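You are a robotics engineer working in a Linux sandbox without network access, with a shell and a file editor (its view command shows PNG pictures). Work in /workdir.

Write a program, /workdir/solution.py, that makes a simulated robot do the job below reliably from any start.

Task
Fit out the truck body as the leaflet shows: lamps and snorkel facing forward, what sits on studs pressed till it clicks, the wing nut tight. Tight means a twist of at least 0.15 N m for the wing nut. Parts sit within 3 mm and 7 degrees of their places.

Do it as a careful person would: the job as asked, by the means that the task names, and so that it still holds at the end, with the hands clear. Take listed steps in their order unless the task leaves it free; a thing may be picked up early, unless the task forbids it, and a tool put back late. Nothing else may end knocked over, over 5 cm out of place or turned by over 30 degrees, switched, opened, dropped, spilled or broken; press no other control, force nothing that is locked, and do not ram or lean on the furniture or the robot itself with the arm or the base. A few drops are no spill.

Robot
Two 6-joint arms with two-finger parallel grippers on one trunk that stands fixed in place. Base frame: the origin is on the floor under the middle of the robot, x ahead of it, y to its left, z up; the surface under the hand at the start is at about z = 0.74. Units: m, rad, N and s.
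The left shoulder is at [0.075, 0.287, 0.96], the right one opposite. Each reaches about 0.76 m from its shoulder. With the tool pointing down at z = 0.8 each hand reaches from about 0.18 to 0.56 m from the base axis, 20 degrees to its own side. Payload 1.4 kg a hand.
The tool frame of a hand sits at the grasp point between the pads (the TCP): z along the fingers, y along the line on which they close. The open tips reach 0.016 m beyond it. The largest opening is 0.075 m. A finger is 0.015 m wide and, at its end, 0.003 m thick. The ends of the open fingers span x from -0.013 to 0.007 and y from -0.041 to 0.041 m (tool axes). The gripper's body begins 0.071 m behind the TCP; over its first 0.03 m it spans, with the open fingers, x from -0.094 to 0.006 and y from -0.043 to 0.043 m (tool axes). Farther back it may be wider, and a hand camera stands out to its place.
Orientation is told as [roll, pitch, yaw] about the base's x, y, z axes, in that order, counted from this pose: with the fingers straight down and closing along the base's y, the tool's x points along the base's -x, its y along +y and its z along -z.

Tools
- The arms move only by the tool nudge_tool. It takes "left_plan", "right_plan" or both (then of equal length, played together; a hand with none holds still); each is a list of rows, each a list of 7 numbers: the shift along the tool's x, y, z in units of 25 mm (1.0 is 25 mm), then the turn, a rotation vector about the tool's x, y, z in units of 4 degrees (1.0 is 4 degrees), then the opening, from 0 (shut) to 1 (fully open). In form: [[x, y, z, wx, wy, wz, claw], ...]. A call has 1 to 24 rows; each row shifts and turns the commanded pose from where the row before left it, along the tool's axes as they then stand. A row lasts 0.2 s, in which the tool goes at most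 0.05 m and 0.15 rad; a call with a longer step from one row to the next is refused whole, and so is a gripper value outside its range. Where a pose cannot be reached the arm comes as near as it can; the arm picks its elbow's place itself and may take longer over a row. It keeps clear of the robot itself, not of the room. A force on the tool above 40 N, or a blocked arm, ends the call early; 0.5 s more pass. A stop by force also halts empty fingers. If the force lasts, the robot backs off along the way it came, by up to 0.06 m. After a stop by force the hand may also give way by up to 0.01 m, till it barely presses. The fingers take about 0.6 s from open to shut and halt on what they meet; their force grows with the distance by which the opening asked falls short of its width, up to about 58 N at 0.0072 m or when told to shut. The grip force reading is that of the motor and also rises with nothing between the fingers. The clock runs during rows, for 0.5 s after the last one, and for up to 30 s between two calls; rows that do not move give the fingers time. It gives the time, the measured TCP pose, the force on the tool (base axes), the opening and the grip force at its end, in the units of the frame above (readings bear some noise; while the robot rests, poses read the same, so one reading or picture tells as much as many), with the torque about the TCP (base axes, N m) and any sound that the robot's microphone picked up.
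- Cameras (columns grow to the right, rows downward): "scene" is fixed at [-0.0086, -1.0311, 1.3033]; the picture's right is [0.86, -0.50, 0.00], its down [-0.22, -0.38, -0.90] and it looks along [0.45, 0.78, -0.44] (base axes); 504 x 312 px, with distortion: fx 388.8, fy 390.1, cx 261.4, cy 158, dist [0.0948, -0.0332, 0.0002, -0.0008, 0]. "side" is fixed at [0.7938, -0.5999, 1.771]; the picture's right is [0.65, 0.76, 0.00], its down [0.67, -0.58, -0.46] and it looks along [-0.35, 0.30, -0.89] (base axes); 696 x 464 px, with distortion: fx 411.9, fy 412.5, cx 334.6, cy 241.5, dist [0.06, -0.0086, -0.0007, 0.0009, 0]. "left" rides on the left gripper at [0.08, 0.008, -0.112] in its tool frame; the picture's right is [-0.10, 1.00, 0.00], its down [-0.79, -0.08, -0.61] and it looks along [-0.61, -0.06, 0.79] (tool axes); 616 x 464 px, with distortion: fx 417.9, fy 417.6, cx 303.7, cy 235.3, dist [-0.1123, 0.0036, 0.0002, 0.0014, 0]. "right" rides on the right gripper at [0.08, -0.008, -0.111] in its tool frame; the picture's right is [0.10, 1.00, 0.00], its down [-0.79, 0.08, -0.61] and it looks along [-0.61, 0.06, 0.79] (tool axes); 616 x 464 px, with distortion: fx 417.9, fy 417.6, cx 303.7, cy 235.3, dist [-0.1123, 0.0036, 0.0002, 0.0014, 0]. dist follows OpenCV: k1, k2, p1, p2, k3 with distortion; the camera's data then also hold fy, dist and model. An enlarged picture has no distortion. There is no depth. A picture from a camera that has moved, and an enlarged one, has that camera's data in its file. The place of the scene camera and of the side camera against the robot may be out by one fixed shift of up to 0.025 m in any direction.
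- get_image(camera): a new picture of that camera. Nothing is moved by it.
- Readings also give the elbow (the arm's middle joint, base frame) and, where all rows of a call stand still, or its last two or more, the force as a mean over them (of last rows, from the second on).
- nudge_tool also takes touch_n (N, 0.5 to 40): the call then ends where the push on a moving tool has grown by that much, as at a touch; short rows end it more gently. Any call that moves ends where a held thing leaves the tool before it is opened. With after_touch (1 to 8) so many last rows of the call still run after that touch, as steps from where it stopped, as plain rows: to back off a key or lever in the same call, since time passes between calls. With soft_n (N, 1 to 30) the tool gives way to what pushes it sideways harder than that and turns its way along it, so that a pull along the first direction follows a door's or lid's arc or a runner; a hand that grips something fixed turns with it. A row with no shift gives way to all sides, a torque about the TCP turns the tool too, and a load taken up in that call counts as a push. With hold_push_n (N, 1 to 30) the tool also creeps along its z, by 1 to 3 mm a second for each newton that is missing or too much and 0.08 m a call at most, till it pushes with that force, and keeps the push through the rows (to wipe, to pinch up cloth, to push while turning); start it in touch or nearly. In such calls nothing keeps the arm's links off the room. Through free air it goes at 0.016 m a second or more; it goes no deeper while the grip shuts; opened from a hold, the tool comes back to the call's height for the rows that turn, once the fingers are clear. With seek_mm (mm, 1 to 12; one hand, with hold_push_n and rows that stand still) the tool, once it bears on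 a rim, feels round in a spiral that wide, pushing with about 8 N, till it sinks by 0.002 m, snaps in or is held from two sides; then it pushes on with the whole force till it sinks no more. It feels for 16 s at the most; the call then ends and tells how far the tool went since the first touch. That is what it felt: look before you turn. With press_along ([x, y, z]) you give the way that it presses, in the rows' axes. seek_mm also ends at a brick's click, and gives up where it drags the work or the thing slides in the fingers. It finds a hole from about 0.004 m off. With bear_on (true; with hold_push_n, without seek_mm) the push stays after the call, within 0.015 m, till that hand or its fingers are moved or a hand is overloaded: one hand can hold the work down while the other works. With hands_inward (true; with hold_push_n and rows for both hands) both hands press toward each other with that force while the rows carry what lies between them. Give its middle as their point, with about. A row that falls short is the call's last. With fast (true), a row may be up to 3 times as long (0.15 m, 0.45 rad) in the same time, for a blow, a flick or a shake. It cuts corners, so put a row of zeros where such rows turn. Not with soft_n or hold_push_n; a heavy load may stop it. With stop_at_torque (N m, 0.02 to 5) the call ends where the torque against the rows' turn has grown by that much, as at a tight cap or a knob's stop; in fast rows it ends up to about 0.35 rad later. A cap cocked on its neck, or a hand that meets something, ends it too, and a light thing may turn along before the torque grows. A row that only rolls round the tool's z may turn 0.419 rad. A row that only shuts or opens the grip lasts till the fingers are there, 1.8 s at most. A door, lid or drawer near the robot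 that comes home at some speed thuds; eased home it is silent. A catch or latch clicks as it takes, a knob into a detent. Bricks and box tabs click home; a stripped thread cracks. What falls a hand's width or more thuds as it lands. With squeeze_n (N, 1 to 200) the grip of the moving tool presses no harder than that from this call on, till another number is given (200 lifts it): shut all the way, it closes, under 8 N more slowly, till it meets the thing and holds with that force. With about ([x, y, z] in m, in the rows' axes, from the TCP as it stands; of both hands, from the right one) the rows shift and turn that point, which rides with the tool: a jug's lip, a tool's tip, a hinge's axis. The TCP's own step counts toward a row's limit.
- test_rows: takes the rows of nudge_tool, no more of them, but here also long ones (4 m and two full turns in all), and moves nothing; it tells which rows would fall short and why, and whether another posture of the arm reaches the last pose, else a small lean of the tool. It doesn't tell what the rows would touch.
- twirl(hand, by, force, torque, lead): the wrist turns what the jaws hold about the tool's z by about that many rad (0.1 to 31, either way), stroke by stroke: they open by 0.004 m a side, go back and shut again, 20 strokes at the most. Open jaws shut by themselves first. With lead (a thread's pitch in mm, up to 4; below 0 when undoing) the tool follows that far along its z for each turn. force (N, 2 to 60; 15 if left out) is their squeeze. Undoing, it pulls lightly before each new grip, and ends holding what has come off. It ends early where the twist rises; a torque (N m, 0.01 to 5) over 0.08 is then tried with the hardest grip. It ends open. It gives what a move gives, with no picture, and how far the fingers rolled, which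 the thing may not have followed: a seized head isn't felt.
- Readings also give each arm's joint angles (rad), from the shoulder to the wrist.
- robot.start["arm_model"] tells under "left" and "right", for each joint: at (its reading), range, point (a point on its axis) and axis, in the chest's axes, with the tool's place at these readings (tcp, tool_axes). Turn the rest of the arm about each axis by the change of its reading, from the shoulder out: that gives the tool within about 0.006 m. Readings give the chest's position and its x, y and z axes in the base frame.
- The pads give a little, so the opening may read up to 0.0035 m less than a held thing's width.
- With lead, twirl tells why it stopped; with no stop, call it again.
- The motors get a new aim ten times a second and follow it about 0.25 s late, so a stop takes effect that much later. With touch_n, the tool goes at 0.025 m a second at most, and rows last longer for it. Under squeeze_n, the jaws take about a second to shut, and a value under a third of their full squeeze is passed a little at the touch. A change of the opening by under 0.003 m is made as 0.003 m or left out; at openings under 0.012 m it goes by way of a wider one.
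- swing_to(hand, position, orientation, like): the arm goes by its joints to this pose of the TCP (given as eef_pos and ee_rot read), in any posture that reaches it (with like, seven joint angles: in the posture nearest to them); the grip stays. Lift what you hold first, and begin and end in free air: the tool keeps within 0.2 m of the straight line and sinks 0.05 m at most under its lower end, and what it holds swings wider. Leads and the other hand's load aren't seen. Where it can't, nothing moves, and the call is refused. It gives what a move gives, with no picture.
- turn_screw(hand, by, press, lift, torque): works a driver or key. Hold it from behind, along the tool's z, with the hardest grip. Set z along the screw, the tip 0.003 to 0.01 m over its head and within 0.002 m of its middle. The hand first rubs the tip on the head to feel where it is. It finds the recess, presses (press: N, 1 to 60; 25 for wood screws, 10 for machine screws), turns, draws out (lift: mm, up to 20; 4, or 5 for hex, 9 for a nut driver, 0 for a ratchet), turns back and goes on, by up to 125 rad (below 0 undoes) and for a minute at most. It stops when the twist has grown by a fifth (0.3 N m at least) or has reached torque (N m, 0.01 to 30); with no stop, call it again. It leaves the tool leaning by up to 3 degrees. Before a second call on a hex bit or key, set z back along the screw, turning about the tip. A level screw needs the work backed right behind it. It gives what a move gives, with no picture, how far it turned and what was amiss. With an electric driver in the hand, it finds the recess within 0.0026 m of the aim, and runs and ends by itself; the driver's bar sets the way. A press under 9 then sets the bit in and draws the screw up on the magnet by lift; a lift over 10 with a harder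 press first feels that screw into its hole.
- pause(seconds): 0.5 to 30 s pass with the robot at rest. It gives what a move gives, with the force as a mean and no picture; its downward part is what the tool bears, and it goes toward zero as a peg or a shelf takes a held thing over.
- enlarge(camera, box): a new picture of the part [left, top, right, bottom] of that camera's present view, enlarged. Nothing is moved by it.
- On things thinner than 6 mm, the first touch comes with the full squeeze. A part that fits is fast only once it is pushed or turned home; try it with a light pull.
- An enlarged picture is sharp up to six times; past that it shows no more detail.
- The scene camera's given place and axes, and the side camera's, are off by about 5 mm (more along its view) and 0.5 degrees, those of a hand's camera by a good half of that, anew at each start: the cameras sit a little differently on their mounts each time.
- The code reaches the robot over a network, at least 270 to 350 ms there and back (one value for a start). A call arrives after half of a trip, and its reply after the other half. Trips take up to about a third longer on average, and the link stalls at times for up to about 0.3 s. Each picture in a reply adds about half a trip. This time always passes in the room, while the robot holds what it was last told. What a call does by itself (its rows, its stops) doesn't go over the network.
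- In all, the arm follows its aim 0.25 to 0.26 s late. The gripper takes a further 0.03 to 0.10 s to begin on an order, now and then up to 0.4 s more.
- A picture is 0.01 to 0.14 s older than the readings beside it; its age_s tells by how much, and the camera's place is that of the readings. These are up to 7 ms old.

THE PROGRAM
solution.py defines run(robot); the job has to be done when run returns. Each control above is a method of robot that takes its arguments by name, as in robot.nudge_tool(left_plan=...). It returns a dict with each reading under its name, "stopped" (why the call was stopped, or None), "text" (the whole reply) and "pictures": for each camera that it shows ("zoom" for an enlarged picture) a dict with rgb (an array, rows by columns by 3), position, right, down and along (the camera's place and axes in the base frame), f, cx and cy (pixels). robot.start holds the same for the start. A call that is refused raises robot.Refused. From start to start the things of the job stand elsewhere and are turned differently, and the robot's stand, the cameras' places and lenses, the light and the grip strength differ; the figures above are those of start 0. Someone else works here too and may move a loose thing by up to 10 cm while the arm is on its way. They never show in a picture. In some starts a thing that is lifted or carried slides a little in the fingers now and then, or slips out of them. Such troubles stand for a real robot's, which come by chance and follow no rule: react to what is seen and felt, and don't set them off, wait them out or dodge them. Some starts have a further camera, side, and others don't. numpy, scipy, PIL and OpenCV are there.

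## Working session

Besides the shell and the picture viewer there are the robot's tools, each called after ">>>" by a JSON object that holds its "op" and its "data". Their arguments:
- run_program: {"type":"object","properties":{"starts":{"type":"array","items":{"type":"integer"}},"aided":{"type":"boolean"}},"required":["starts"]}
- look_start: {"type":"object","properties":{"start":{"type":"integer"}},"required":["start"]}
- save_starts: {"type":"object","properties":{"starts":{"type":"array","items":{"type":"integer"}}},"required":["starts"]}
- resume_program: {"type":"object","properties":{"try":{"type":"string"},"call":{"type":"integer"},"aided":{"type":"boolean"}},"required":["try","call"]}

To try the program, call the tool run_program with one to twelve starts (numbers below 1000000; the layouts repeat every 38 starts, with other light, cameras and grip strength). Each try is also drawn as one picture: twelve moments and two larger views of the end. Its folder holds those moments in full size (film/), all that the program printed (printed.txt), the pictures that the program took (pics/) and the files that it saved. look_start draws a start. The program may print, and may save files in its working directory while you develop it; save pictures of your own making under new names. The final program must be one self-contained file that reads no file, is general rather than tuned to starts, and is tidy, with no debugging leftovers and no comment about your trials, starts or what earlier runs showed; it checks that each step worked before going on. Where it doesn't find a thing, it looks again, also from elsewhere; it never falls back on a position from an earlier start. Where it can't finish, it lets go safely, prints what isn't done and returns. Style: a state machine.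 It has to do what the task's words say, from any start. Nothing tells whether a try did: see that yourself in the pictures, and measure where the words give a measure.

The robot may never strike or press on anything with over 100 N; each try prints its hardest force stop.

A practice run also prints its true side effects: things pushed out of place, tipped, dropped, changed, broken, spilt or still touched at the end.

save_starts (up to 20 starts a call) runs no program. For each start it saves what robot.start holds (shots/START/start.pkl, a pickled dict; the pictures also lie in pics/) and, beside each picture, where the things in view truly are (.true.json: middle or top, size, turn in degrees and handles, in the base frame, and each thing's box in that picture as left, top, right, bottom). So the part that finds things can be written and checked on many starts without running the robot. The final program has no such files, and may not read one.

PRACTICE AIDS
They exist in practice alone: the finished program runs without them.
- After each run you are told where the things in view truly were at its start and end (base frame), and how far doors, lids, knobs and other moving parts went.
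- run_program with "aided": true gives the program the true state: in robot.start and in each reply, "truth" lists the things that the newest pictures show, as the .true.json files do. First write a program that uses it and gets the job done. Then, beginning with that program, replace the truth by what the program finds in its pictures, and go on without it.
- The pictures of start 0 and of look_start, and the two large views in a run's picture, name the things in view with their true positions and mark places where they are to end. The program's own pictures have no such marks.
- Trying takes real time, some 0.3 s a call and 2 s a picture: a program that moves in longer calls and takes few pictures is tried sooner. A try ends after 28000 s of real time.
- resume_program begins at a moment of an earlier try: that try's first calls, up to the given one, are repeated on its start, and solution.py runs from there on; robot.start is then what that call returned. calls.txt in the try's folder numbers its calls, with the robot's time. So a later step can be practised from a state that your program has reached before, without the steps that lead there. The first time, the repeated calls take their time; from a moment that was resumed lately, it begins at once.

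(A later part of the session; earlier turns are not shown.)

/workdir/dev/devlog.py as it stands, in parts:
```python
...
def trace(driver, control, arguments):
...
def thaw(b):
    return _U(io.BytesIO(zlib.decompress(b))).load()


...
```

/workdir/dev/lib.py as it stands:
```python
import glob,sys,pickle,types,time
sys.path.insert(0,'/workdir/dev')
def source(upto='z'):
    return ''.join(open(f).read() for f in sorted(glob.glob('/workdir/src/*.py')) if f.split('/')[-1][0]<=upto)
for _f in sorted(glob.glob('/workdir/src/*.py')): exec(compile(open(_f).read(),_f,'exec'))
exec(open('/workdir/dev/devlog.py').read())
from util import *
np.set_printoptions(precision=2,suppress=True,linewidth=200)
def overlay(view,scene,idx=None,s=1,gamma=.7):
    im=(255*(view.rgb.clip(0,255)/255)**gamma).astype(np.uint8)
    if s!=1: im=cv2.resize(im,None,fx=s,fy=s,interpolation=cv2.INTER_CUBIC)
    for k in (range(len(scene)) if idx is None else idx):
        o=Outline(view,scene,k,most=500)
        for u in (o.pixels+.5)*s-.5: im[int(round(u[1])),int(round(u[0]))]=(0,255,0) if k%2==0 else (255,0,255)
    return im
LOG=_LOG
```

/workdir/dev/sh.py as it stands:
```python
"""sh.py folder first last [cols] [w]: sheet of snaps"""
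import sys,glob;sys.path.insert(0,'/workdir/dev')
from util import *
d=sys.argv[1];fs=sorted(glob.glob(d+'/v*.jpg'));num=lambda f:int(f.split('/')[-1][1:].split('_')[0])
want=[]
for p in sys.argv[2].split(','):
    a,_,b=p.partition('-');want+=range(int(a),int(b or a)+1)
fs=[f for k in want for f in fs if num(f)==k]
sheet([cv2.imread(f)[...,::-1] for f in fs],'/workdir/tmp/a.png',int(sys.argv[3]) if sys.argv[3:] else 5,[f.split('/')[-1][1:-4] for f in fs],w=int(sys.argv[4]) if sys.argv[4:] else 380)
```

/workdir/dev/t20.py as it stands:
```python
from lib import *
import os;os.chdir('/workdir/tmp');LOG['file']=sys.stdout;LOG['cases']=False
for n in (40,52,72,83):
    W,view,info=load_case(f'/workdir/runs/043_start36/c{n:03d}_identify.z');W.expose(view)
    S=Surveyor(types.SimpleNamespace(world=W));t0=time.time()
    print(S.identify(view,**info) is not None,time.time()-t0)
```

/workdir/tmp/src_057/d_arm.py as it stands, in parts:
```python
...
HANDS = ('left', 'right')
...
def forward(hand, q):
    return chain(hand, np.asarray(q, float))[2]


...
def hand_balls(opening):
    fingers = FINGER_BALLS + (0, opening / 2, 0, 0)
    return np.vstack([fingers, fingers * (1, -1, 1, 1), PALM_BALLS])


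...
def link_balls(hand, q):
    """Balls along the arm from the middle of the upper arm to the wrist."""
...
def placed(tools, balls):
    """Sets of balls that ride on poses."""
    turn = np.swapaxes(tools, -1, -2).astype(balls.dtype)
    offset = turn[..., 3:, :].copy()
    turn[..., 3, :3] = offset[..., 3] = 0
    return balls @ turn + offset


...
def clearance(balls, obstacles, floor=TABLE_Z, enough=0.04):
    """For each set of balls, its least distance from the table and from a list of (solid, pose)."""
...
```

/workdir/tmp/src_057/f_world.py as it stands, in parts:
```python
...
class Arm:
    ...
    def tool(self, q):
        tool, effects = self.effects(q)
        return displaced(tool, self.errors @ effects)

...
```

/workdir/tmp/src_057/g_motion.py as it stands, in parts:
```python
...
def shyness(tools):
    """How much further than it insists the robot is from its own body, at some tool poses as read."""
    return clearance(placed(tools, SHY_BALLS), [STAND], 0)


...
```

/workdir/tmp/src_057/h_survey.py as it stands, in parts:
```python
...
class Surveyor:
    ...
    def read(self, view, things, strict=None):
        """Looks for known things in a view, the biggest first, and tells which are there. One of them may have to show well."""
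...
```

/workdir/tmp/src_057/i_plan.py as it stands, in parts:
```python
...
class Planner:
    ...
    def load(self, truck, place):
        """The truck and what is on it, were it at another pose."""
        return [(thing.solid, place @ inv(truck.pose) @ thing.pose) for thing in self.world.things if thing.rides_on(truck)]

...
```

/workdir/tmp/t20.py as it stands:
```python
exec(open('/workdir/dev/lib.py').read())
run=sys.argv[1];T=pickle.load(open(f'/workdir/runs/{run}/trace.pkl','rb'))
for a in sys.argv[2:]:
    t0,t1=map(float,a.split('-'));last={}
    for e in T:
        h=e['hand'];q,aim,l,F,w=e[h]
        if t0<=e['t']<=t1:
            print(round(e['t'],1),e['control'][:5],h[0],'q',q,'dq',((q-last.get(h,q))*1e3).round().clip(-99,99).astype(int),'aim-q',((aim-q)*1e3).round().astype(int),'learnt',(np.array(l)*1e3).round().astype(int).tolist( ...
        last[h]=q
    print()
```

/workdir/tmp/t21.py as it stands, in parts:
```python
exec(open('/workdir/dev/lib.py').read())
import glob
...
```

```bash
cd /workdir; grep -l refused runs/05*/log.txt; python tmp/t20.py 057_start66 3060-3125 140-158| cut -c1-220; sed -n 2655,2760p runs/057_start66/log.txt | grep -v '   grid\|   finger\|see .* \(lamp\|can\|board\|case\|rack\|cooler\|ext\)' | cut -c1-160 | head -70
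```

```text
3062.2 nudge l q [ 0.01  0.24  2.28  0.26  1.47 -0.21] dq [ 54  56 -30  99  99  99] aim-q [ -9  -9 -19  23  -5 -10] learnt [[-3, 1, -12, 17, -9, 2], [-9, -18, -18, 12, -7, -7]] F [-0.5 -0.9 -0.6]
3066.0 nudge l q [ 0.01  0.33  2.27  0.18  1.47 -0.2 ] dq [  5  88 -11 -75   7  10] aim-q [ -8  -9 -18  24  -8 -11] learnt [[-4, 1, -11, 19, -8, -1], [-8, -17, -19, 12, -6, -6]] F [-0.3  0.1  0.4]
3069.2 nudge l q [ 0.02  0.4   2.26  0.13  1.48 -0.2 ] dq [  5  66 -13 -54   4   1] aim-q [ -8 -10 -14  22  -8  -5] learnt [[-5, 1, -11, 19, -8, -3], [-8, -17, -19, 14, -6, -6]] F [ 2.  -0.3  0.1]
3071.5 nudge l q [ 0.02  0.39  2.26  0.14  1.48 -0.2 ] dq [ 0 -3  2  9 -1  0] aim-q [ -6  -8 -14  15  -4  -3] learnt [[-5, 0, -11, 18, -8, -3], [-8, -16, -18, 16, -6, -6]] F [-0.4  0.2 -0.4]
3072.9 nudge l q [ 0.02  0.39  2.26  0.14  1.48 -0.2 ] dq [-1 -1  0  0  1 -1] aim-q [ -5  -7 -14  15  -6  -2] learnt [[-5, 0, -10, 17, -7, -2], [-8, -16, -18, 16, -6, -6]] F [ 0.   -0.01 -0.25]
3075.2 nudge l q [ 0.02  0.34  2.24  0.22  1.48 -0.2 ] dq [  2 -53 -23  89   0   0] aim-q [ -8 -15 -13   9  -7  -4] learnt [[-5, 0, -10, 17, -7, -2], [-8, -16, -18, 16, -6, -6]] F [ 2.6 -0.1 -1.5]
3081.6 nudge l q [-0.35  0.64  1.4   0.96  1.69 -0.52] dq [-99  99 -99  99  99 -99] aim-q [-459  150 -473   75  -68  661] learnt [[-5, 0, -10, 17, -7, -2], [-8, -16, -18, 16, -6, -6]] F [-6.7  1.6 -2.2]
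3086.4 nudge l q [-0.81  0.79  0.98  1.02  1.62  0.14] dq [-99  99 -99  55 -71  99] aim-q [ -2   6 -52  20   3   0] learnt [[-5, 0, -10, 17, -7, -2], [-8, -16, -18, 16, -6, -6]] F [ 5.  -3.7  0.5]
3091.2 nudge l q [-0.81  0.8   1.08  0.91  1.62  0.14] dq [ -2  12  99 -99   8   5] aim-q [ -3   5 -39   0   2  -3] learnt [[-5, 5, -10, 17, -7, -1], [-6, -15, -22, 15, -3, -6]] F [ 1.3 -1.3  0.2]
3094.4 nudge l q [-0.81  0.8   1.08  0.91  1.62  0.14] dq [0 0 0 0 0 0] aim-q [ -5  11 -48   1   3  -3] learnt [[-5, 8, -15, 17, -4, 0], [-6, -15, -22, 10, -3, -6]] F [ 0.2  1.  -0.5]
3097.3 nudge l q [-0.81  0.8   1.08  0.91  1.63  0.15] dq [1 0 0 0 2 1] aim-q [ -6   9 -43  -7   1  -5] learnt [[-5, 13, -14, 16, -2, 0], [-6, -14, -26, 5, -2, -5]] F [ 0.1 -0.9  0.6]
3098.9 nudge l q [-0.81  0.8   1.08  0.91  1.63  0.14] dq [-1  2 -4  4  0  0] aim-q [ -4   9 -40 -14   3  -5] learnt [[-5, 16, -14, 16, -1, 0], [-5, -14, -30, 0, -2, -6]] F [-0.3  1.   1.2]
3100.5 nudge l q [-0.81  0.81  1.06  0.92  1.63  0.14] dq [  0   9 -16  12   0   0] aim-q [ -5   4 -30 -26   3  -4] learnt [[-4, 18, -14, 15, 1, 0], [-5, -14, -35, -5, -2, -6]] F [ 2.7 -2.   3.4]
3102.2 nudge l q [-0.81  0.81  1.06  0.92  1.63  0.14] dq [0 0 0 0 0 0] aim-q [ -5  11 -43 -17   4  -5] learnt [[-4, 18, -13, 15, 2, 0], [-5, -13, -35, -10, -2, -6]] F [ 2.9 -2.2  2.2]
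3103.8 nudge l q [-0.81  0.82  1.05  0.93  1.63  0.14] dq [  1   5 -10   8   0   0] aim-q [ -5   7 -35 -28   5  -5] learnt [[-4, 20, -13, 15, 3, 0], [-5, -13, -39, -15, -2, -7]] F [ 1.8 -2.   2.1]
3105.0 nudge l q [-0.81  0.82  1.05  0.93  1.63  0.14] dq [ 0  0  1  2 -2  0] aim-q [ -4   5 -26  -4   3  -4] learnt [[-4, 21, -12, 14, 5, 0], [-5, -12, -39, -20, -2, -7]] F [ 5.2 -4.   2.4]
3107.2 nudge l q [-0.81  0.82  0.97  1.02  1.63  0.15] dq [ -1   4 -82  91   0   1] aim-q [ -4  -1 -41   5   1  -5] learnt [[-4, 21, -12, 14, 5, 0], [-5, -12, -39, -20, -2, -7]] F [-1.6  1.6 -2.1]
3108.6 swing l q [-0.81  0.82  0.97  1.02  1.63  0.15] dq [-1  1 -1  0  0  0] aim-q [ -4   3 -24  -3   1  -3] learnt [[-4, 21, -12, 14, 5, 0], [-5, -12, -39, -20, -2, -7]] F [-1.9  4.1 -1.8]
3114.2 nudge l q [0.06 0.19 2.03 0.57 1.77 0.53] dq [ 99 -99  99 -99  99  99] aim-q [  22  110  108 -223   -3   -2] learnt [[-4, 21, -12, 14, 5, 0], [-5, -12, -39, -20, -2, -7]] F [ 5.  -0.5 -1.2]
3117.5 nudge l q [0.08 0.32 2.16 0.33 1.76 0.53] dq [ 24  99  99 -99 -10  -1] aim-q [ -3 -11 -21  14   7  -1] learnt [[-4, 21, -12, 14, 5, 0], [-5, -12, -39, -20, -2, -7]] F [-2.3  0.1 -2.2]
3121.8 nudge l q [0.08 0.42 2.2  0.19 1.77 0.53] dq [ -2  99  40 -99  10   0] aim-q [ -2 -12 -14   5  -1   1] learnt [[-4, 15, -11, 14, 4, 0], [-4, -12, -38, -14, 0, -6]] F [-1.8  0.5 -3.1]
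3123.4 nudge l q [0.08 0.41 2.2  0.22 1.76 0.53] dq [  0 -12   0  26  -9   2] aim-q [ -1  -4 -11 -17   7   0] learnt [[-4, 10, -7, 13, 3, 1], [-4, -12, -37, -12, 0, -6]] F [-0.6  0.7 -1.3]

141.2 nudge r q [ 0.86  0.96  1.18  0.89  1.57 -0.28] dq [  4  53  -9 -48   0   7] aim-q [ 3 -4 -2  1 -2  4] learnt [[2, 2, -3, 1, -3, 0], [-1, -1, -5, 3, 0, 0]] F [-0.6 -0.5  0.4]
143.4 nudge r q [ 0.86  0.96  1.18  0.89  1.56 -0.28] dq [  1   0  -1   0 -12   0] aim-q [ 0 -4 -3  1 -4  5] learnt [[3, 0, -3, 1, -3, 1], [-1, -1, -4, 2, 0, 0]] F [ 2.4  2.  -0.5]
146.0 nudge r q [ 0.86  0.97  1.18  0.88  1.57 -0.27] dq [  4  18   0 -10  15   9] aim-q [  1  14  -1 -27  -6   0] learnt [[3, 0, -2, 1, -3, 3], [-1, -2, -4, 2, -1, 0]] F [0.  1.6 2.7]
148.3 nudge r q [ 0.86  0.97  1.18  0.88  1.57 -0.27] dq [ 0  0  0  0 -3  0] aim-q [  1  17  -1 -29  -8  -3] learnt [[3, 5, -2, 1, -4, 2], [-1, -2, -4, -3, -1, 0]] F [-2.3 -2.3  2.6]
149.9 nudge r q [ 0.86  0.97  1.18  0.88  1.57 -0.27] dq [0 0 0 0 0 0] aim-q [  1  19  -1 -31  -9  -4] learnt [[3, 10, -1, 1, -4, 2], [-1, -2, -4, -8, -3, -1]] F [-3.2 -3.8  3. ]
151.7 nudge r q [ 0.86  0.97  1.18  0.88  1.57 -0.27] dq [-2  0  0  0  0  0] aim-q [  3  22  -1 -33 -10  -4] learnt [[3, 15, -1, 1, -4, 2], [-1, -2, -4, -13, -5, -3]] F [-5.4 -5.5  1.6]
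153.3 nudge r q [ 0.86  0.97  1.18  0.88  1.57 -0.27] dq [ 0  0  1 -1  0  0] aim-q [  1  24  -1 -34 -13  -5] learnt [[3, 19, 0, 1, -4, 2], [-1, -2, -4, -18, -6, -4]] F [-1.4 -0.8  5.5]
154.9 nudge r q [ 0.86  0.98  1.18  0.88  1.57 -0.27] dq [ 0  1  0 -1  0  0] aim-q [  1  25   0 -37 -14  -5] learnt [[3, 24, 0, 1, -4, 2], [-1, -2, -4, -22, -9, -5]] F [-2.3 -2.7  5.2]
156.1 nudge r q [ 0.86  0.98  1.18  0.88  1.57 -0.27] dq [ 1  0 -1  2  1  1] aim-q [  0  13   0 -15  -9  -3] learnt [[3, 28, 1, 1, -4, 2], [-1, -2, -3, -27, -11, -6]] F [-3.9 -4.3  2.1]

3075.2    see left tyre wide 0.73 491.14 1.94 [-0.68 0.41 0.51 -0.00 0.25 -2.05]
3075.2    -> v491_3075_left.jpg
3075.2   in hand [0.29 0.43 0.26 0.72 0.26 1.98] [0.48 0.24 0.36 0.39 0.38 0.55]
3075.2 FIT tyre left lean 22.69 q [-0.80 0.84 1.21 0.72 1.63 0.14]
3086.4    see left truck  0.79 302.03 8.17 [0.09 1.11 -2.28 0.12 0.01 0.01]
3086.4    see left leaflet  0.90 227.00 71.47 [-0.88 -1.60 2.21 -0.34 -0.14 -0.44]
3086.4    see left tyre  0.72 475.06 1.12 [-0.67 0.24 0.61 -0.06 -0.18 0.04]
3086.4    -> v492_3086_left.jpg
3086.4    see left tyre  0.72 458.82 0.83 [-0.73 0.03 0.51 -0.03 -0.03 0.09]
3086.4    -> v493_3086_left.jpg
3086.4   hover 16.40 [-9.87 0.85 74.88 0.43 1.38 0.61] [0.43 0.22 0.33 0.25 0.25 0.34]
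3091.2    see left truck  0.72 624.30 4.95 [0.46 0.37 -1.25 -0.17 0.07 0.07]
3091.2    see left tyre  0.71 471.81 2.67 [-0.60 -0.04 0.11 -0.08 0.00 -0.23]
3091.2    -> v494_3091_left.jpg
3091.2   hover 10.07 [-9.76 -0.65 43.03 0.09 1.62 0.00] [0.37 0.17 0.29 0.21 0.21 0.27]
3094.4    see left truck  0.73 626.03 3.19 [0.39 0.13 -0.61 -0.18 0.07 0.07]
3094.4    see left tyre  0.71 449.68 1.15 [-0.43 -0.03 0.13 -0.03 0.00 0.14]
3094.4    -> v495_3094_left.jpg
3094.4   hover 10.12 [-9.83 -0.69 42.98 0.10 1.60 0.06] [0.33 0.14 0.26 0.19 0.19 0.24]
3097.3     trim 10.12 [0 11 -23 -18 6 -1] [1 0 -0 -0 2 1]
3098.9     trim 10.00 [0 10 -22 -18 5 -2] [-1 2 -4 4 -0 -0]
3100.5     trim 9.93 [0 10 -22 -19 4 -1] [0 9 -16 12 0 -0]
3102.2     trim 9.59 [0 8 -19 -20 4 -1] [0 -0 -0 0 -0 0]
3103.8     trim 9.62 [0 8 -19 -20 4 -1] [1 5 -10 8 0 -0]
3103.8   settled 5 9.62
3103.8 TROUBLE fit the left arm does not get where it should
3107.2 PUT tyre [0.40 0.32 0.74] lean 22.61
3117.5    see left truck  0.60 57.03 2.08 [5.93 -0.48 0.74 -0.54 -0.39 -0.57]
3117.5    see left leaflet  0.68 181.99 68.72 [-2.41 -0.51 2.89 -0.33 -0.09 -0.49]
3117.5    see left nut  0.82 108.46 0.33 [0.08 -0.15 0.02 -0.28 0.15 0.46]
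3117.5    -> v496_3117_left.jpg
3117.5    see left tyre  0.72 488.57 2.30 [-0.05 -0.08 0.21 0.00 0.20 0.08]
3117.5    -> v497_3117_left.jpg
3123.4     trim 1.37 [3 -15 10 8 -4 4] [0 -12 -0 26 -9 2]
3123.4   settled 1 0.62
3125.7   landed -1.22 [-3.43 -2.25 0.06 -0.68 1.43 0.10]
3130.7    see left tyre wide 0.74 507.79 5.97 [-1.34 1.10 1.25 0.11 0.75 -3.66]
3130.7    -> v498_3130_left.jpg
3130.7 == keep 1535 15  wall 2121 cpu 312 span [-0.15 -0.75 0.45 0.55]
3130.7 BERTH [0.38 -0.23] [0.38 -0.23] []
3130.7 PLAN tyre direct 1.39 best 1.39 further 0.00 take 0.04 final 0.13 1
3130.7 TAKE tyre left (0, 0, 28) [0 1 0] lean 22.27 q [0.05 0.40 2.26 0.12 1.60 0.10]
3136.1    see left leaflet  0.68 137.82 20.33 [0.22 0.05 1.77 -0.04 -0.10 -0.04]
3136.1    see left tyre  0.72 525.69 3.71 [-0.98 -0.04 0.50 -0.07 0.50 -0.74]
3136.1    -> v499_3136_left.jpg
3136.1    see left tyre  0.73 561.02 7.82 [-0.93 0.00 0.66 -0.09 0.43 -1.31]
3136.1    -> v500_3136_left.jpg
3139.8   adrift [1.02 -3.19 23.06 9.58 -6.23 3.53]
3139.8    see left tyre  0.75 510.55 3.06 [-0.85 0.23 0.78 -0.12 0.44 -0.12]
3139.8    -> v501_3139_left.jpg
3143.4     trim 13.65 [0 2 13 25 -22 5] [-1 8 3 35 -25 2]
3143.4   settled 1 0.82
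3146.0    see left tyre  0.73 506.43 2.99 [-0.74 0.18 0.73 -0.12 0.40 0.01]
3146.0    -> v502_3146_left.jpg
3148.3     trim 1.49 [0 0 0 4 -6 0] [-1 -0 -2 -0 -7 0]
3149.9     trim 2.08 [0 0 0 8 0 -1] [-1 -0 0 7 0 -6]
3149.9   settled 2 0.60
3151.3   shut 14.90 of 16.00 55.30 [-0.57 -0.55 -0.26 -0.22 -0.09 -0.22]
3153.5    see left tyre wide 0.72 481.47 1.40 [-0.50 0.37 0.44 -0.15 0.29 -0.95]
3153.5    -> v503_3153_left.jpg
3153.5   in hand [0.45 0.46 0.13 0.63 0.37 1.01] [0.49 0.24 0.37 0.38 0.38 0.46]
3153.5 FIT tyre left lean 22.86 q [-0.85 0.95 0.99 0.98 1.25 -0.88]
3165.4    see left truck  0.81 367.02 3.12 [-0.39 -0.42 1.19 0.01 -0.04 0.05]
3165.4    see left leaflet  0.83 309.38 34.67 [-1.38 -1.18 2.24 -0.23 -0.12 -0.26]
3165.4    see left tyre  0.75 457.20 5.13 [-0.24 -0.23 0.19 0.21 0.04 -1.70]
3165.4    -> v504_3165_left.jpg
3165.4    see left tyre  0.75 439.18 2.55 [-0.19 -0.10 0.31 -0.04 -0.05 -0.72]
3165.4    -> v505_3165_left.jpg
3165.4   hover 11.62 [-6.40 1.86 67.35 1.46 1.11 -2.00] [0.51 0.22 0.34 0.25 0.25 0.29]
3169.8    see left truck  0.82 374.97 2.49 [-0.38 -0.74 0.71 0.00 -0.09 -0.04]
```

```bash
cd /workdir; cat > tmp/t22.py <<'EOF'
exec(open('/workdir/dev/lib.py').read())
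import glob
for a in sys.argv[1:]:
    run,t=a.split('@');T=pickle.load(open(f'/workdir/runs/{run}/trace.pkl','rb'));e=min(T,key=lambda e:abs(e['t']-float(t)))
    h=e['hand'];o='left' if h=='right' else 'right'
    B={k:np.vstack([placed(forward(k,e[k][0]),hand_balls(e[k][4])),link_balls(k,e[k][0])]) for k in HANDS}
    D=cdist(B[h][:,:3],B[o][:,:3])-B[h][:,3:]-B[o][:,3]
    i,j=np.unravel_index(D.argmin(),D.shape)
    print(a,h,e[h][0],o,e[o][0],'gap',round(D.min()*1e3),i-len(D),j-len(D),forward(h,e[h][0])[:3,3],forward(o,e[o][0])[:3,3],'shy',shyness(forward(h,e[h][0])[None])*1e3)
    ck=sorted(glob.glob(f'/workdir/runs/{run}/j*.z'));n=T.index(e) if 0 else [k for k,x in enumerate(T) if x is e][0]
    f=[c for c in ck if int(os.path.basename(c)[1:5])<=n][-1]
    job,_=thaw(open(f,'rb').read());arm=job.world.arms[h];q=e[h][0]
    for th in job.world.things:
        c=clearance(placed(arm.tool(q[None]),hand_balls(e[h][4])),[(th.solid,th.pose)],0)[0];c2=clearance(link_balls(h,q[None]),[(th.solid,th.pose)],0)[0]
        if min(c,c2)<0.03:
            hb=hand_balls(e[h][4]);k=clearance(placed(arm.tool(q),hb)[:,None],[(th.solid,th.pose)],0).argmin()
            print('   ',th.name,round(c*1e3,1),round(c2*1e3,1),(hb[k]*1e3).round())
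EOF
sed -i '1a import os' tmp/t22.py; python tmp/t22.py 057_start66@3100 056_start54@3286 057_start66@151 057_start88@3643 057_start88@3706; rm -f tmp/a.png; python dev/sh.py runs/057_start66 492-495 2 700
```

```text
057_start66@3100 left [-0.81  0.81  1.06  0.92  1.63  0.14] right [-0.9  -0.19  1.59  1.2   1.58 -0.  ] gap 330 -5 -11 [ 0.41 -0.07  0.89] [ 0.24 -0.53  1.09] shy [40.]
    truck 25.3 40.0 [ 6.  7. 16.  0.]
056_start54@3286 left [-0.77  0.94  0.89  0.81  1.5  -0.13] right [-0.9  -0.19  1.6   1.2   1.57  0.01] gap 346 -6 -11 [ 0.47 -0.09  0.88] [ 0.24 -0.52  1.09] shy [40.]
    truck 15.2 40.0 [ 6. -7. 16.  0.]
057_start66@151 right [ 0.86  0.97  1.18  0.88  1.57 -0.27] left [ 0.9  -0.19  1.6   1.2   1.57  0.01] gap 313 -5 -11 [0.37 0.04 0.78] [0.24 0.52 1.09] shy [40.]Traceback (most recent call last):
  File "/workdir/tmp/t22.py", line 12, in <module>
    f=[c for c in ck if int(os.path.basename(c)[1:5])<=n][-1]
      ~~~~~~~~~~~~~~~~~~~~~~~~~~~~~~~~~~~~~~~~~~~~~~~~~~~^^^^
IndexError: list index out of range
```

View /workdir/tmp/a.png

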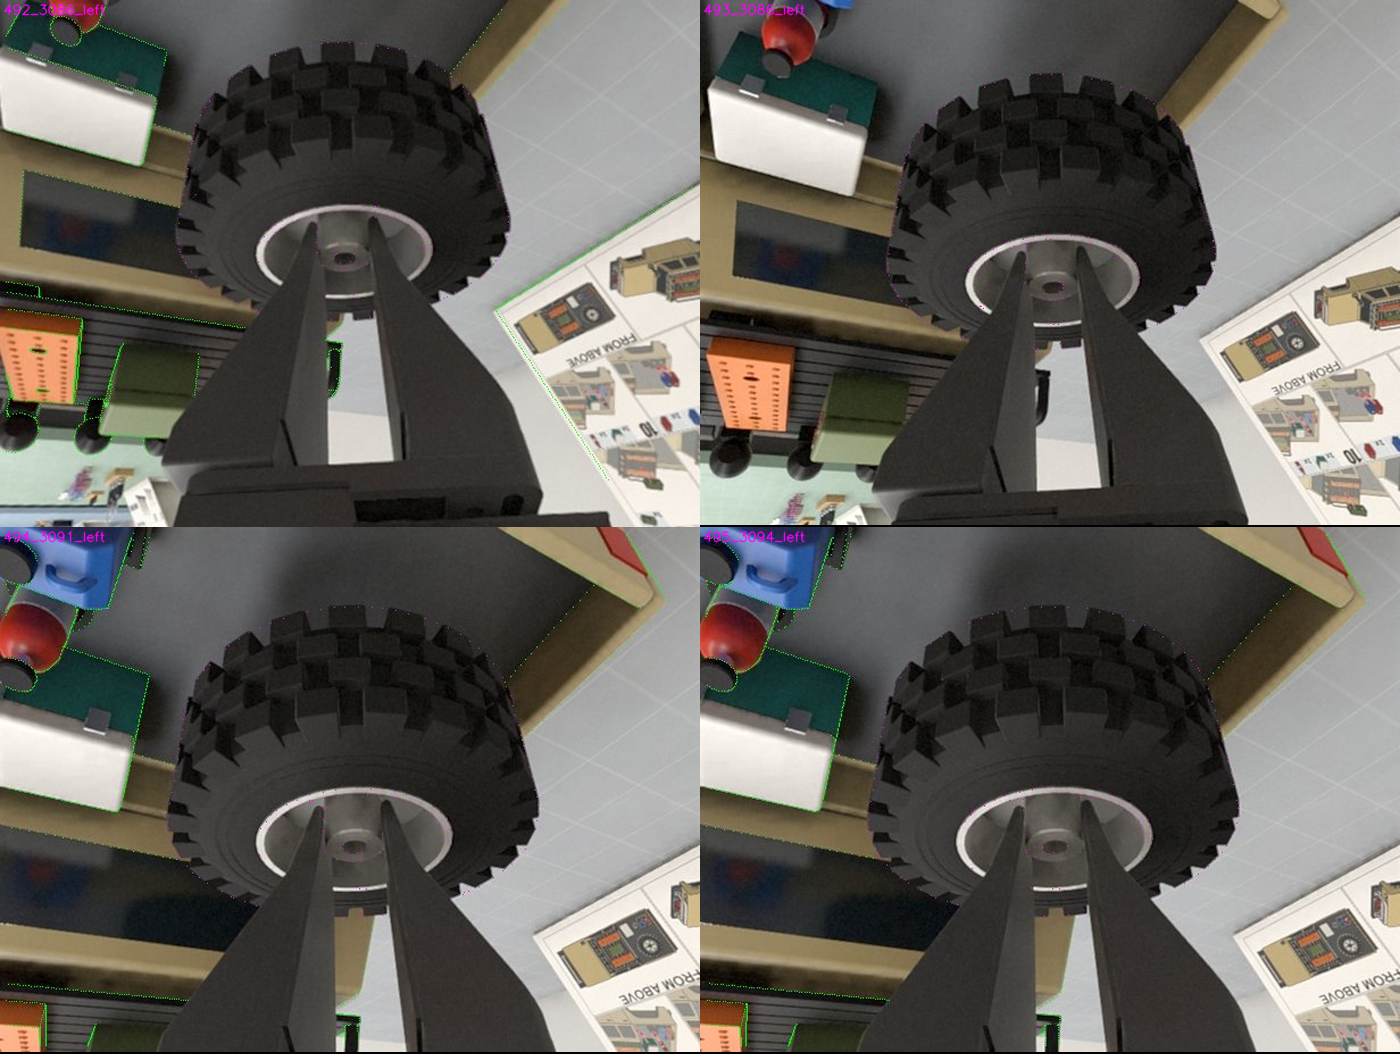

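```bash
cd /workdir; sed -n 181,235p runs/057_start66/log.txt | grep  'finger\|board\|-> v\|trim\|shut\|TAKE' | cut -c1-170; rm -f tmp/a.png; n=$(sed -n 181,208p runs/057_start66/log.txt | grep -o 'v0[0-9]*' | tr -d v | sed 's/^0*//' | paste -sd,); echo $n; python dev/sh.py runs/057_start66 $n 2 700
```

```text
 119.2 TAKE board right (0, 0, 5) [0 1 0] lean 7.62 q [0.86 0.98 1.20 0.84 1.57 -0.28]
 137.1    see right board  0.87 321.12 0.35 [-0.07 -0.04 -0.17 -0.24 -0.02 -0.10]
 137.1    see right board  0.85 285.59 0.24 [0.04 0.00 -0.14 0.07 -0.15 -0.07]
 137.1    -> v044_137_right.jpg
 137.1    see right board  0.86 320.69 0.48 [-0.19 -0.09 -0.14 -0.20 0.09 -0.04]
 137.1    -> v045_137_right.jpg
 141.2    see right board  0.85 323.00 0.54 [-0.25 -0.10 -0.09 -0.19 0.02 -0.03]
 141.2    -> v046_141_right.jpg
 143.4     trim 3.41 [0 -4 0 0 -15 5] [1 -0 -1 0 -12 0]
 146.0    see right board  0.84 323.14 0.43 [-0.18 -0.13 -0.12 -0.20 0.07 -0.00]
 146.0    -> v047_146_right.jpg
 148.3     trim 8.67 [0 15 2 -28 -9 -4] [-0 0 -0 0 -3 -0]
 149.9     trim 8.54 [0 15 2 -28 -6 -4] [0 0 -0 -0 -0 0]
 151.7     trim 8.45 [0 15 1 -27 -6 -4] [-2 0 -0 -0 -0 0]
 153.3     trim 8.41 [0 15 2 -27 -8 -4] [0 -0 1 -1 -0 -0]
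 154.9     trim 8.30 [0 15 2 -26 -8 -4] [-0 1 -0 -1 -0 -0]
 158.6 BERTH [0.56 -0.14] [0.40 0.24] ['board', 'board', 'pallet', 'cooler', 'fuel can', 'extinguisher']
 158.6 PLAN board direct inf best 7.94 further 5.27 take 0.06 final 0.11 211
 158.6 TAKE board right (0, 0, 5) [0 1 0] lean 7.62 q [0.86 0.99 1.18 0.85 1.57 -0.27]
 167.4    see right board  0.86 321.27 0.33 [0.04 -0.04 -0.19 0.10 -0.06 -0.06]
 167.4    see right board  0.85 269.43 0.18 [0.02 0.00 -0.11 0.04 -0.11 -0.03]
 167.4    -> v048_167_right.jpg
 167.4    see right board  0.86 320.87 0.23 [0.10 0.03 -0.15 0.17 -0.09 -0.03]
 167.4    -> v049_167_right.jpg
 171.3    see right board  0.84 323.29 0.31 [0.14 0.06 -0.00 0.14 -0.02 -0.02]
 171.3    -> v050_171_right.jpg
 173.5     trim 11.39 [0 -20 -9 14 2 5] [1 -21 -7 13 -1 4]
 176.1    see right board  0.84 324.71 0.19 [0.09 0.00 -0.17 0.16 -0.00 -0.03]
 176.1    -> v051_176_right.jpg
 178.4     trim 3.36 [0 2 2 2 14 -3] [-1 0 -0 2 7 -6]
 180.0     trim 2.27 [0 2 2 1 7 3] [-0 1 -1 1 1 -0]
 181.6     trim 2.06 [0 2 2 1 6 3] [0 1 -2 1 1 0]
 183.2     trim 2.11 [0 1 2 2 5 3] [4 2 -2 2 3 0]
 184.9     trim 2.59 [-5 1 2 2 -3 0] [-2 4 -8 9 -2 -0]
44,45,46,47
```

View /workdir/tmp/a.png

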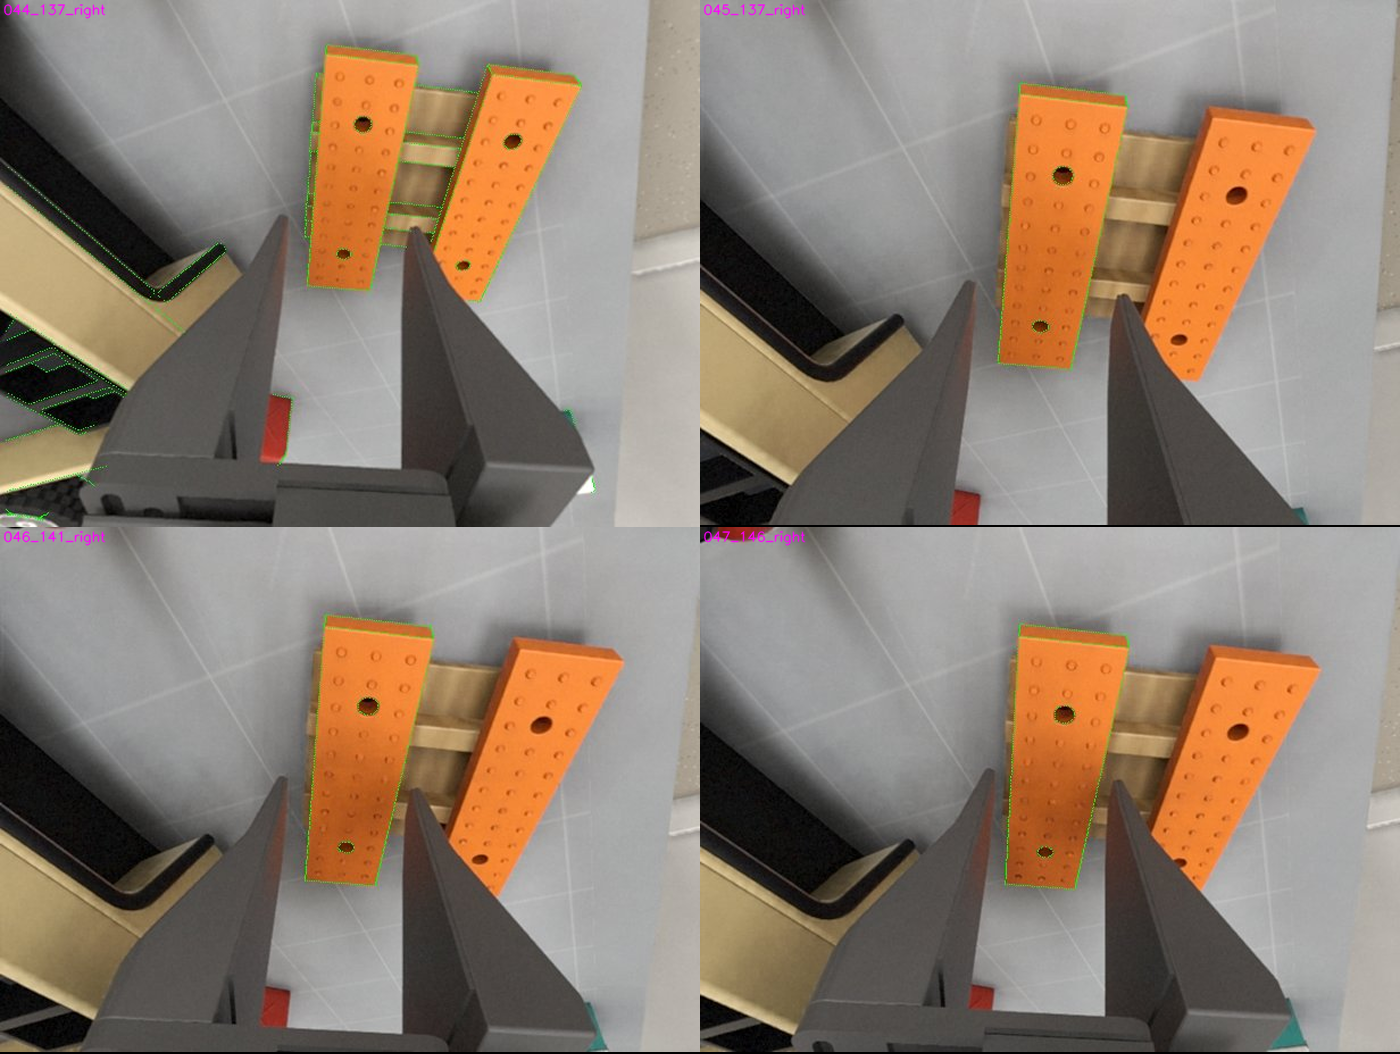

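```bash
cd /workdir; f() { awk -v a=$2 -v b=$3 'NR>=a && NR<=b' runs/057_start$1/log.txt | grep -v '   see\|   grid\|   finger\|-> v\|trim\|settled' | cut -c1-170; echo; }; f 88 1640 1812 | head -90
```

```text
1950.1 FIT fuel can left lean 15.02 q [-0.61 0.43 1.83 0.71 1.80 0.87]
1962.2   hover 14.15 [-2.13 1.77 55.79 0.09 0.01 0.62] [0.62 0.27 0.60 0.41 0.44 0.49]
1967.4   hover 3.57 [-2.92 1.22 16.66 -0.03 0.27 0.13] [0.64 0.23 0.66 0.37 0.40 0.44]
1973.7   hover 1.43 [-0.59 1.48 17.24 -0.22 -0.15 0.42] [0.58 0.22 0.61 0.33 0.36 0.39]
1976.5   hover 0.64 [0.29 0.90 17.64 -0.33 -0.41 -0.08] [0.54 0.20 0.56 0.30 0.32 0.36]
1979.7   landed [-0.74 -0.45 12.72 -0.94 0.04 0.00] F [-2.20 1.60 3.90]
1981.3    feel 3.06 -0.56 drag 1.05 urge 14.00 sunk 4.89
1981.3   sink 7.83
1985.8   sink 6.27
1989.9   sink 6.21
1994.1   sink 6.07
2001.7   hover 2.74 [-1.49 0.73 21.18 -1.11 0.13 0.16] [0.61 0.27 0.66 0.47 0.51 0.58]
2006.4   hover 0.96 [-0.24 0.57 19.09 -0.77 -0.08 -0.08] [0.56 0.24 0.59 0.39 0.42 0.48]
2014.0   hover 0.68 [0.18 -0.18 17.10 -1.03 -0.15 -0.52] [0.53 0.22 0.57 0.35 0.37 0.42]
2017.2   landed [-0.80 -0.54 13.16 -1.35 0.31 -0.47] F [-1.40 1.30 4.10]
2018.8    feel 2.75 -1.36 drag 1.05 urge 14.00 sunk 5.37
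2018.8   sink 7.79
2023.2   sink 6.67
2027.2   sink 6.32
2031.4   sink 6.40
2038.8   hover 2.50 [-1.85 -0.45 20.49 -1.63 0.21 -0.34] [0.59 0.27 0.64 0.48 0.52 0.59]
2043.2   hover 0.61 [-0.28 -0.40 18.69 -0.95 0.40 0.21] [0.55 0.24 0.59 0.40 0.43 0.49]
2046.3   landed [-0.76 -1.52 15.40 -1.38 0.67 0.15] F [-2.20 2.50 6.40]
2048.1    feel 3.23 -0.90 drag 1.05 urge 14.00 sunk 2.02
2049.8    feel -0.33 -1.14 drag 1.19 urge 14.09 sunk 6.60
2049.8   sink 8.80
2054.2   sink 8.13
2058.5   sink 8.20
2062.9   sink 8.12
2070.7   hover 4.76 [-2.52 -1.00 19.54 -1.09 1.33 0.18] [0.60 0.28 0.65 0.49 0.53 0.60]
2075.4   hover 0.41 [0.80 0.79 17.10 -0.63 0.42 0.21] [0.55 0.24 0.59 0.41 0.44 0.50]
2079.0   landed [0.53 0.47 15.97 -0.80 0.48 0.20] F [-0.90 -0.10 6.30]
2080.7    feel 2.32 1.03 drag 1.05 urge 14.00 sunk 0.04
2082.4    feel -3.72 2.19 drag 1.31 urge 15.35 sunk 0.08
2084.1    feel -0.14 2.98 drag 1.43 urge 14.40 sunk 0.30
2085.7    feel -3.72 3.07 drag 1.93 urge 14.62 sunk 0.06
2087.4    feel -0.17 4.02 drag 2.05 urge 16.65 sunk 0.36
2090.6   hover 4.81 [3.91 1.51 20.51 -1.35 -1.79 0.60] [0.59 0.28 0.64 0.49 0.53 0.60]
2093.8   hover 2.06 [-2.25 -0.08 15.49 0.09 -0.02 0.16] [0.55 0.24 0.57 0.41 0.44 0.49]
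2101.4   hover 0.67 [-0.55 -1.04 17.14 0.07 -0.29 0.26] [0.52 0.22 0.56 0.36 0.38 0.43]
2104.6   landed [-1.29 -0.73 11.23 -0.17 0.25 0.14] F [-0.50 0.40 1.80]
2106.3    feel 2.98 -1.25 drag 1.05 urge 14.00 sunk 3.47
2106.3   sink 7.75
2110.6   sink 7.11
2114.9   sink 6.86
2119.1   sink 6.76
2126.6   hover 5.79 [-2.59 -0.85 19.97 -0.87 0.13 0.65] [0.58 0.27 0.64 0.48 0.52 0.59]
2130.8   hover 0.35 [1.30 2.03 17.81 -0.43 -0.49 -0.11] [0.53 0.24 0.58 0.40 0.43 0.49]
2133.9   landed [0.66 1.59 15.58 -0.70 -0.27 -0.10] F [-3.70 2.90 6.30]
2135.5    feel 2.66 2.23 drag 1.05 urge 14.00 sunk 0.13
2137.2    feel -4.56 3.18 drag 1.33 urge 14.70 sunk -0.14
2138.8    feel -0.73 3.55 drag 1.43 urge 14.35 sunk -0.04
2140.5    feel -4.31 4.18 drag 2.05 urge 15.92 sunk -0.00
2143.7   hover 3.18 [3.87 -0.01 19.01 -0.66 -0.35 -0.54] [0.58 0.28 0.64 0.49 0.53 0.60]
2151.5   hover 0.68 [1.11 0.58 17.19 -0.68 0.46 0.24] [0.54 0.24 0.59 0.41 0.44 0.50]
2154.8   landed [0.88 0.15 16.06 -0.82 0.57 0.23] F [-1.70 0.70 6]
2156.5    feel 1.47 1.21 drag 1.05 urge 14.00 sunk -0.09
2158.2    feel -5.15 2.18 drag 1.48 urge 14.71 sunk -0.07
2159.9    feel -1.14 2.78 drag 1.55 urge 14.26 sunk 0.16
2161.7    feel -4.72 3.37 drag 2.24 urge 15.16 sunk 0.03
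2163.4    feel 0.13 4.03 drag 2.35 urge 15.68 sunk 0.26
2165.1    feel -4.07 3.87 drag 2.40 urge 16.27 sunk 0.03
2168.3 TROUBLE fit the fuel can did not go into its place
2172.9 PUT fuel can [0.31 0.35 0.74] lean 14.62
```

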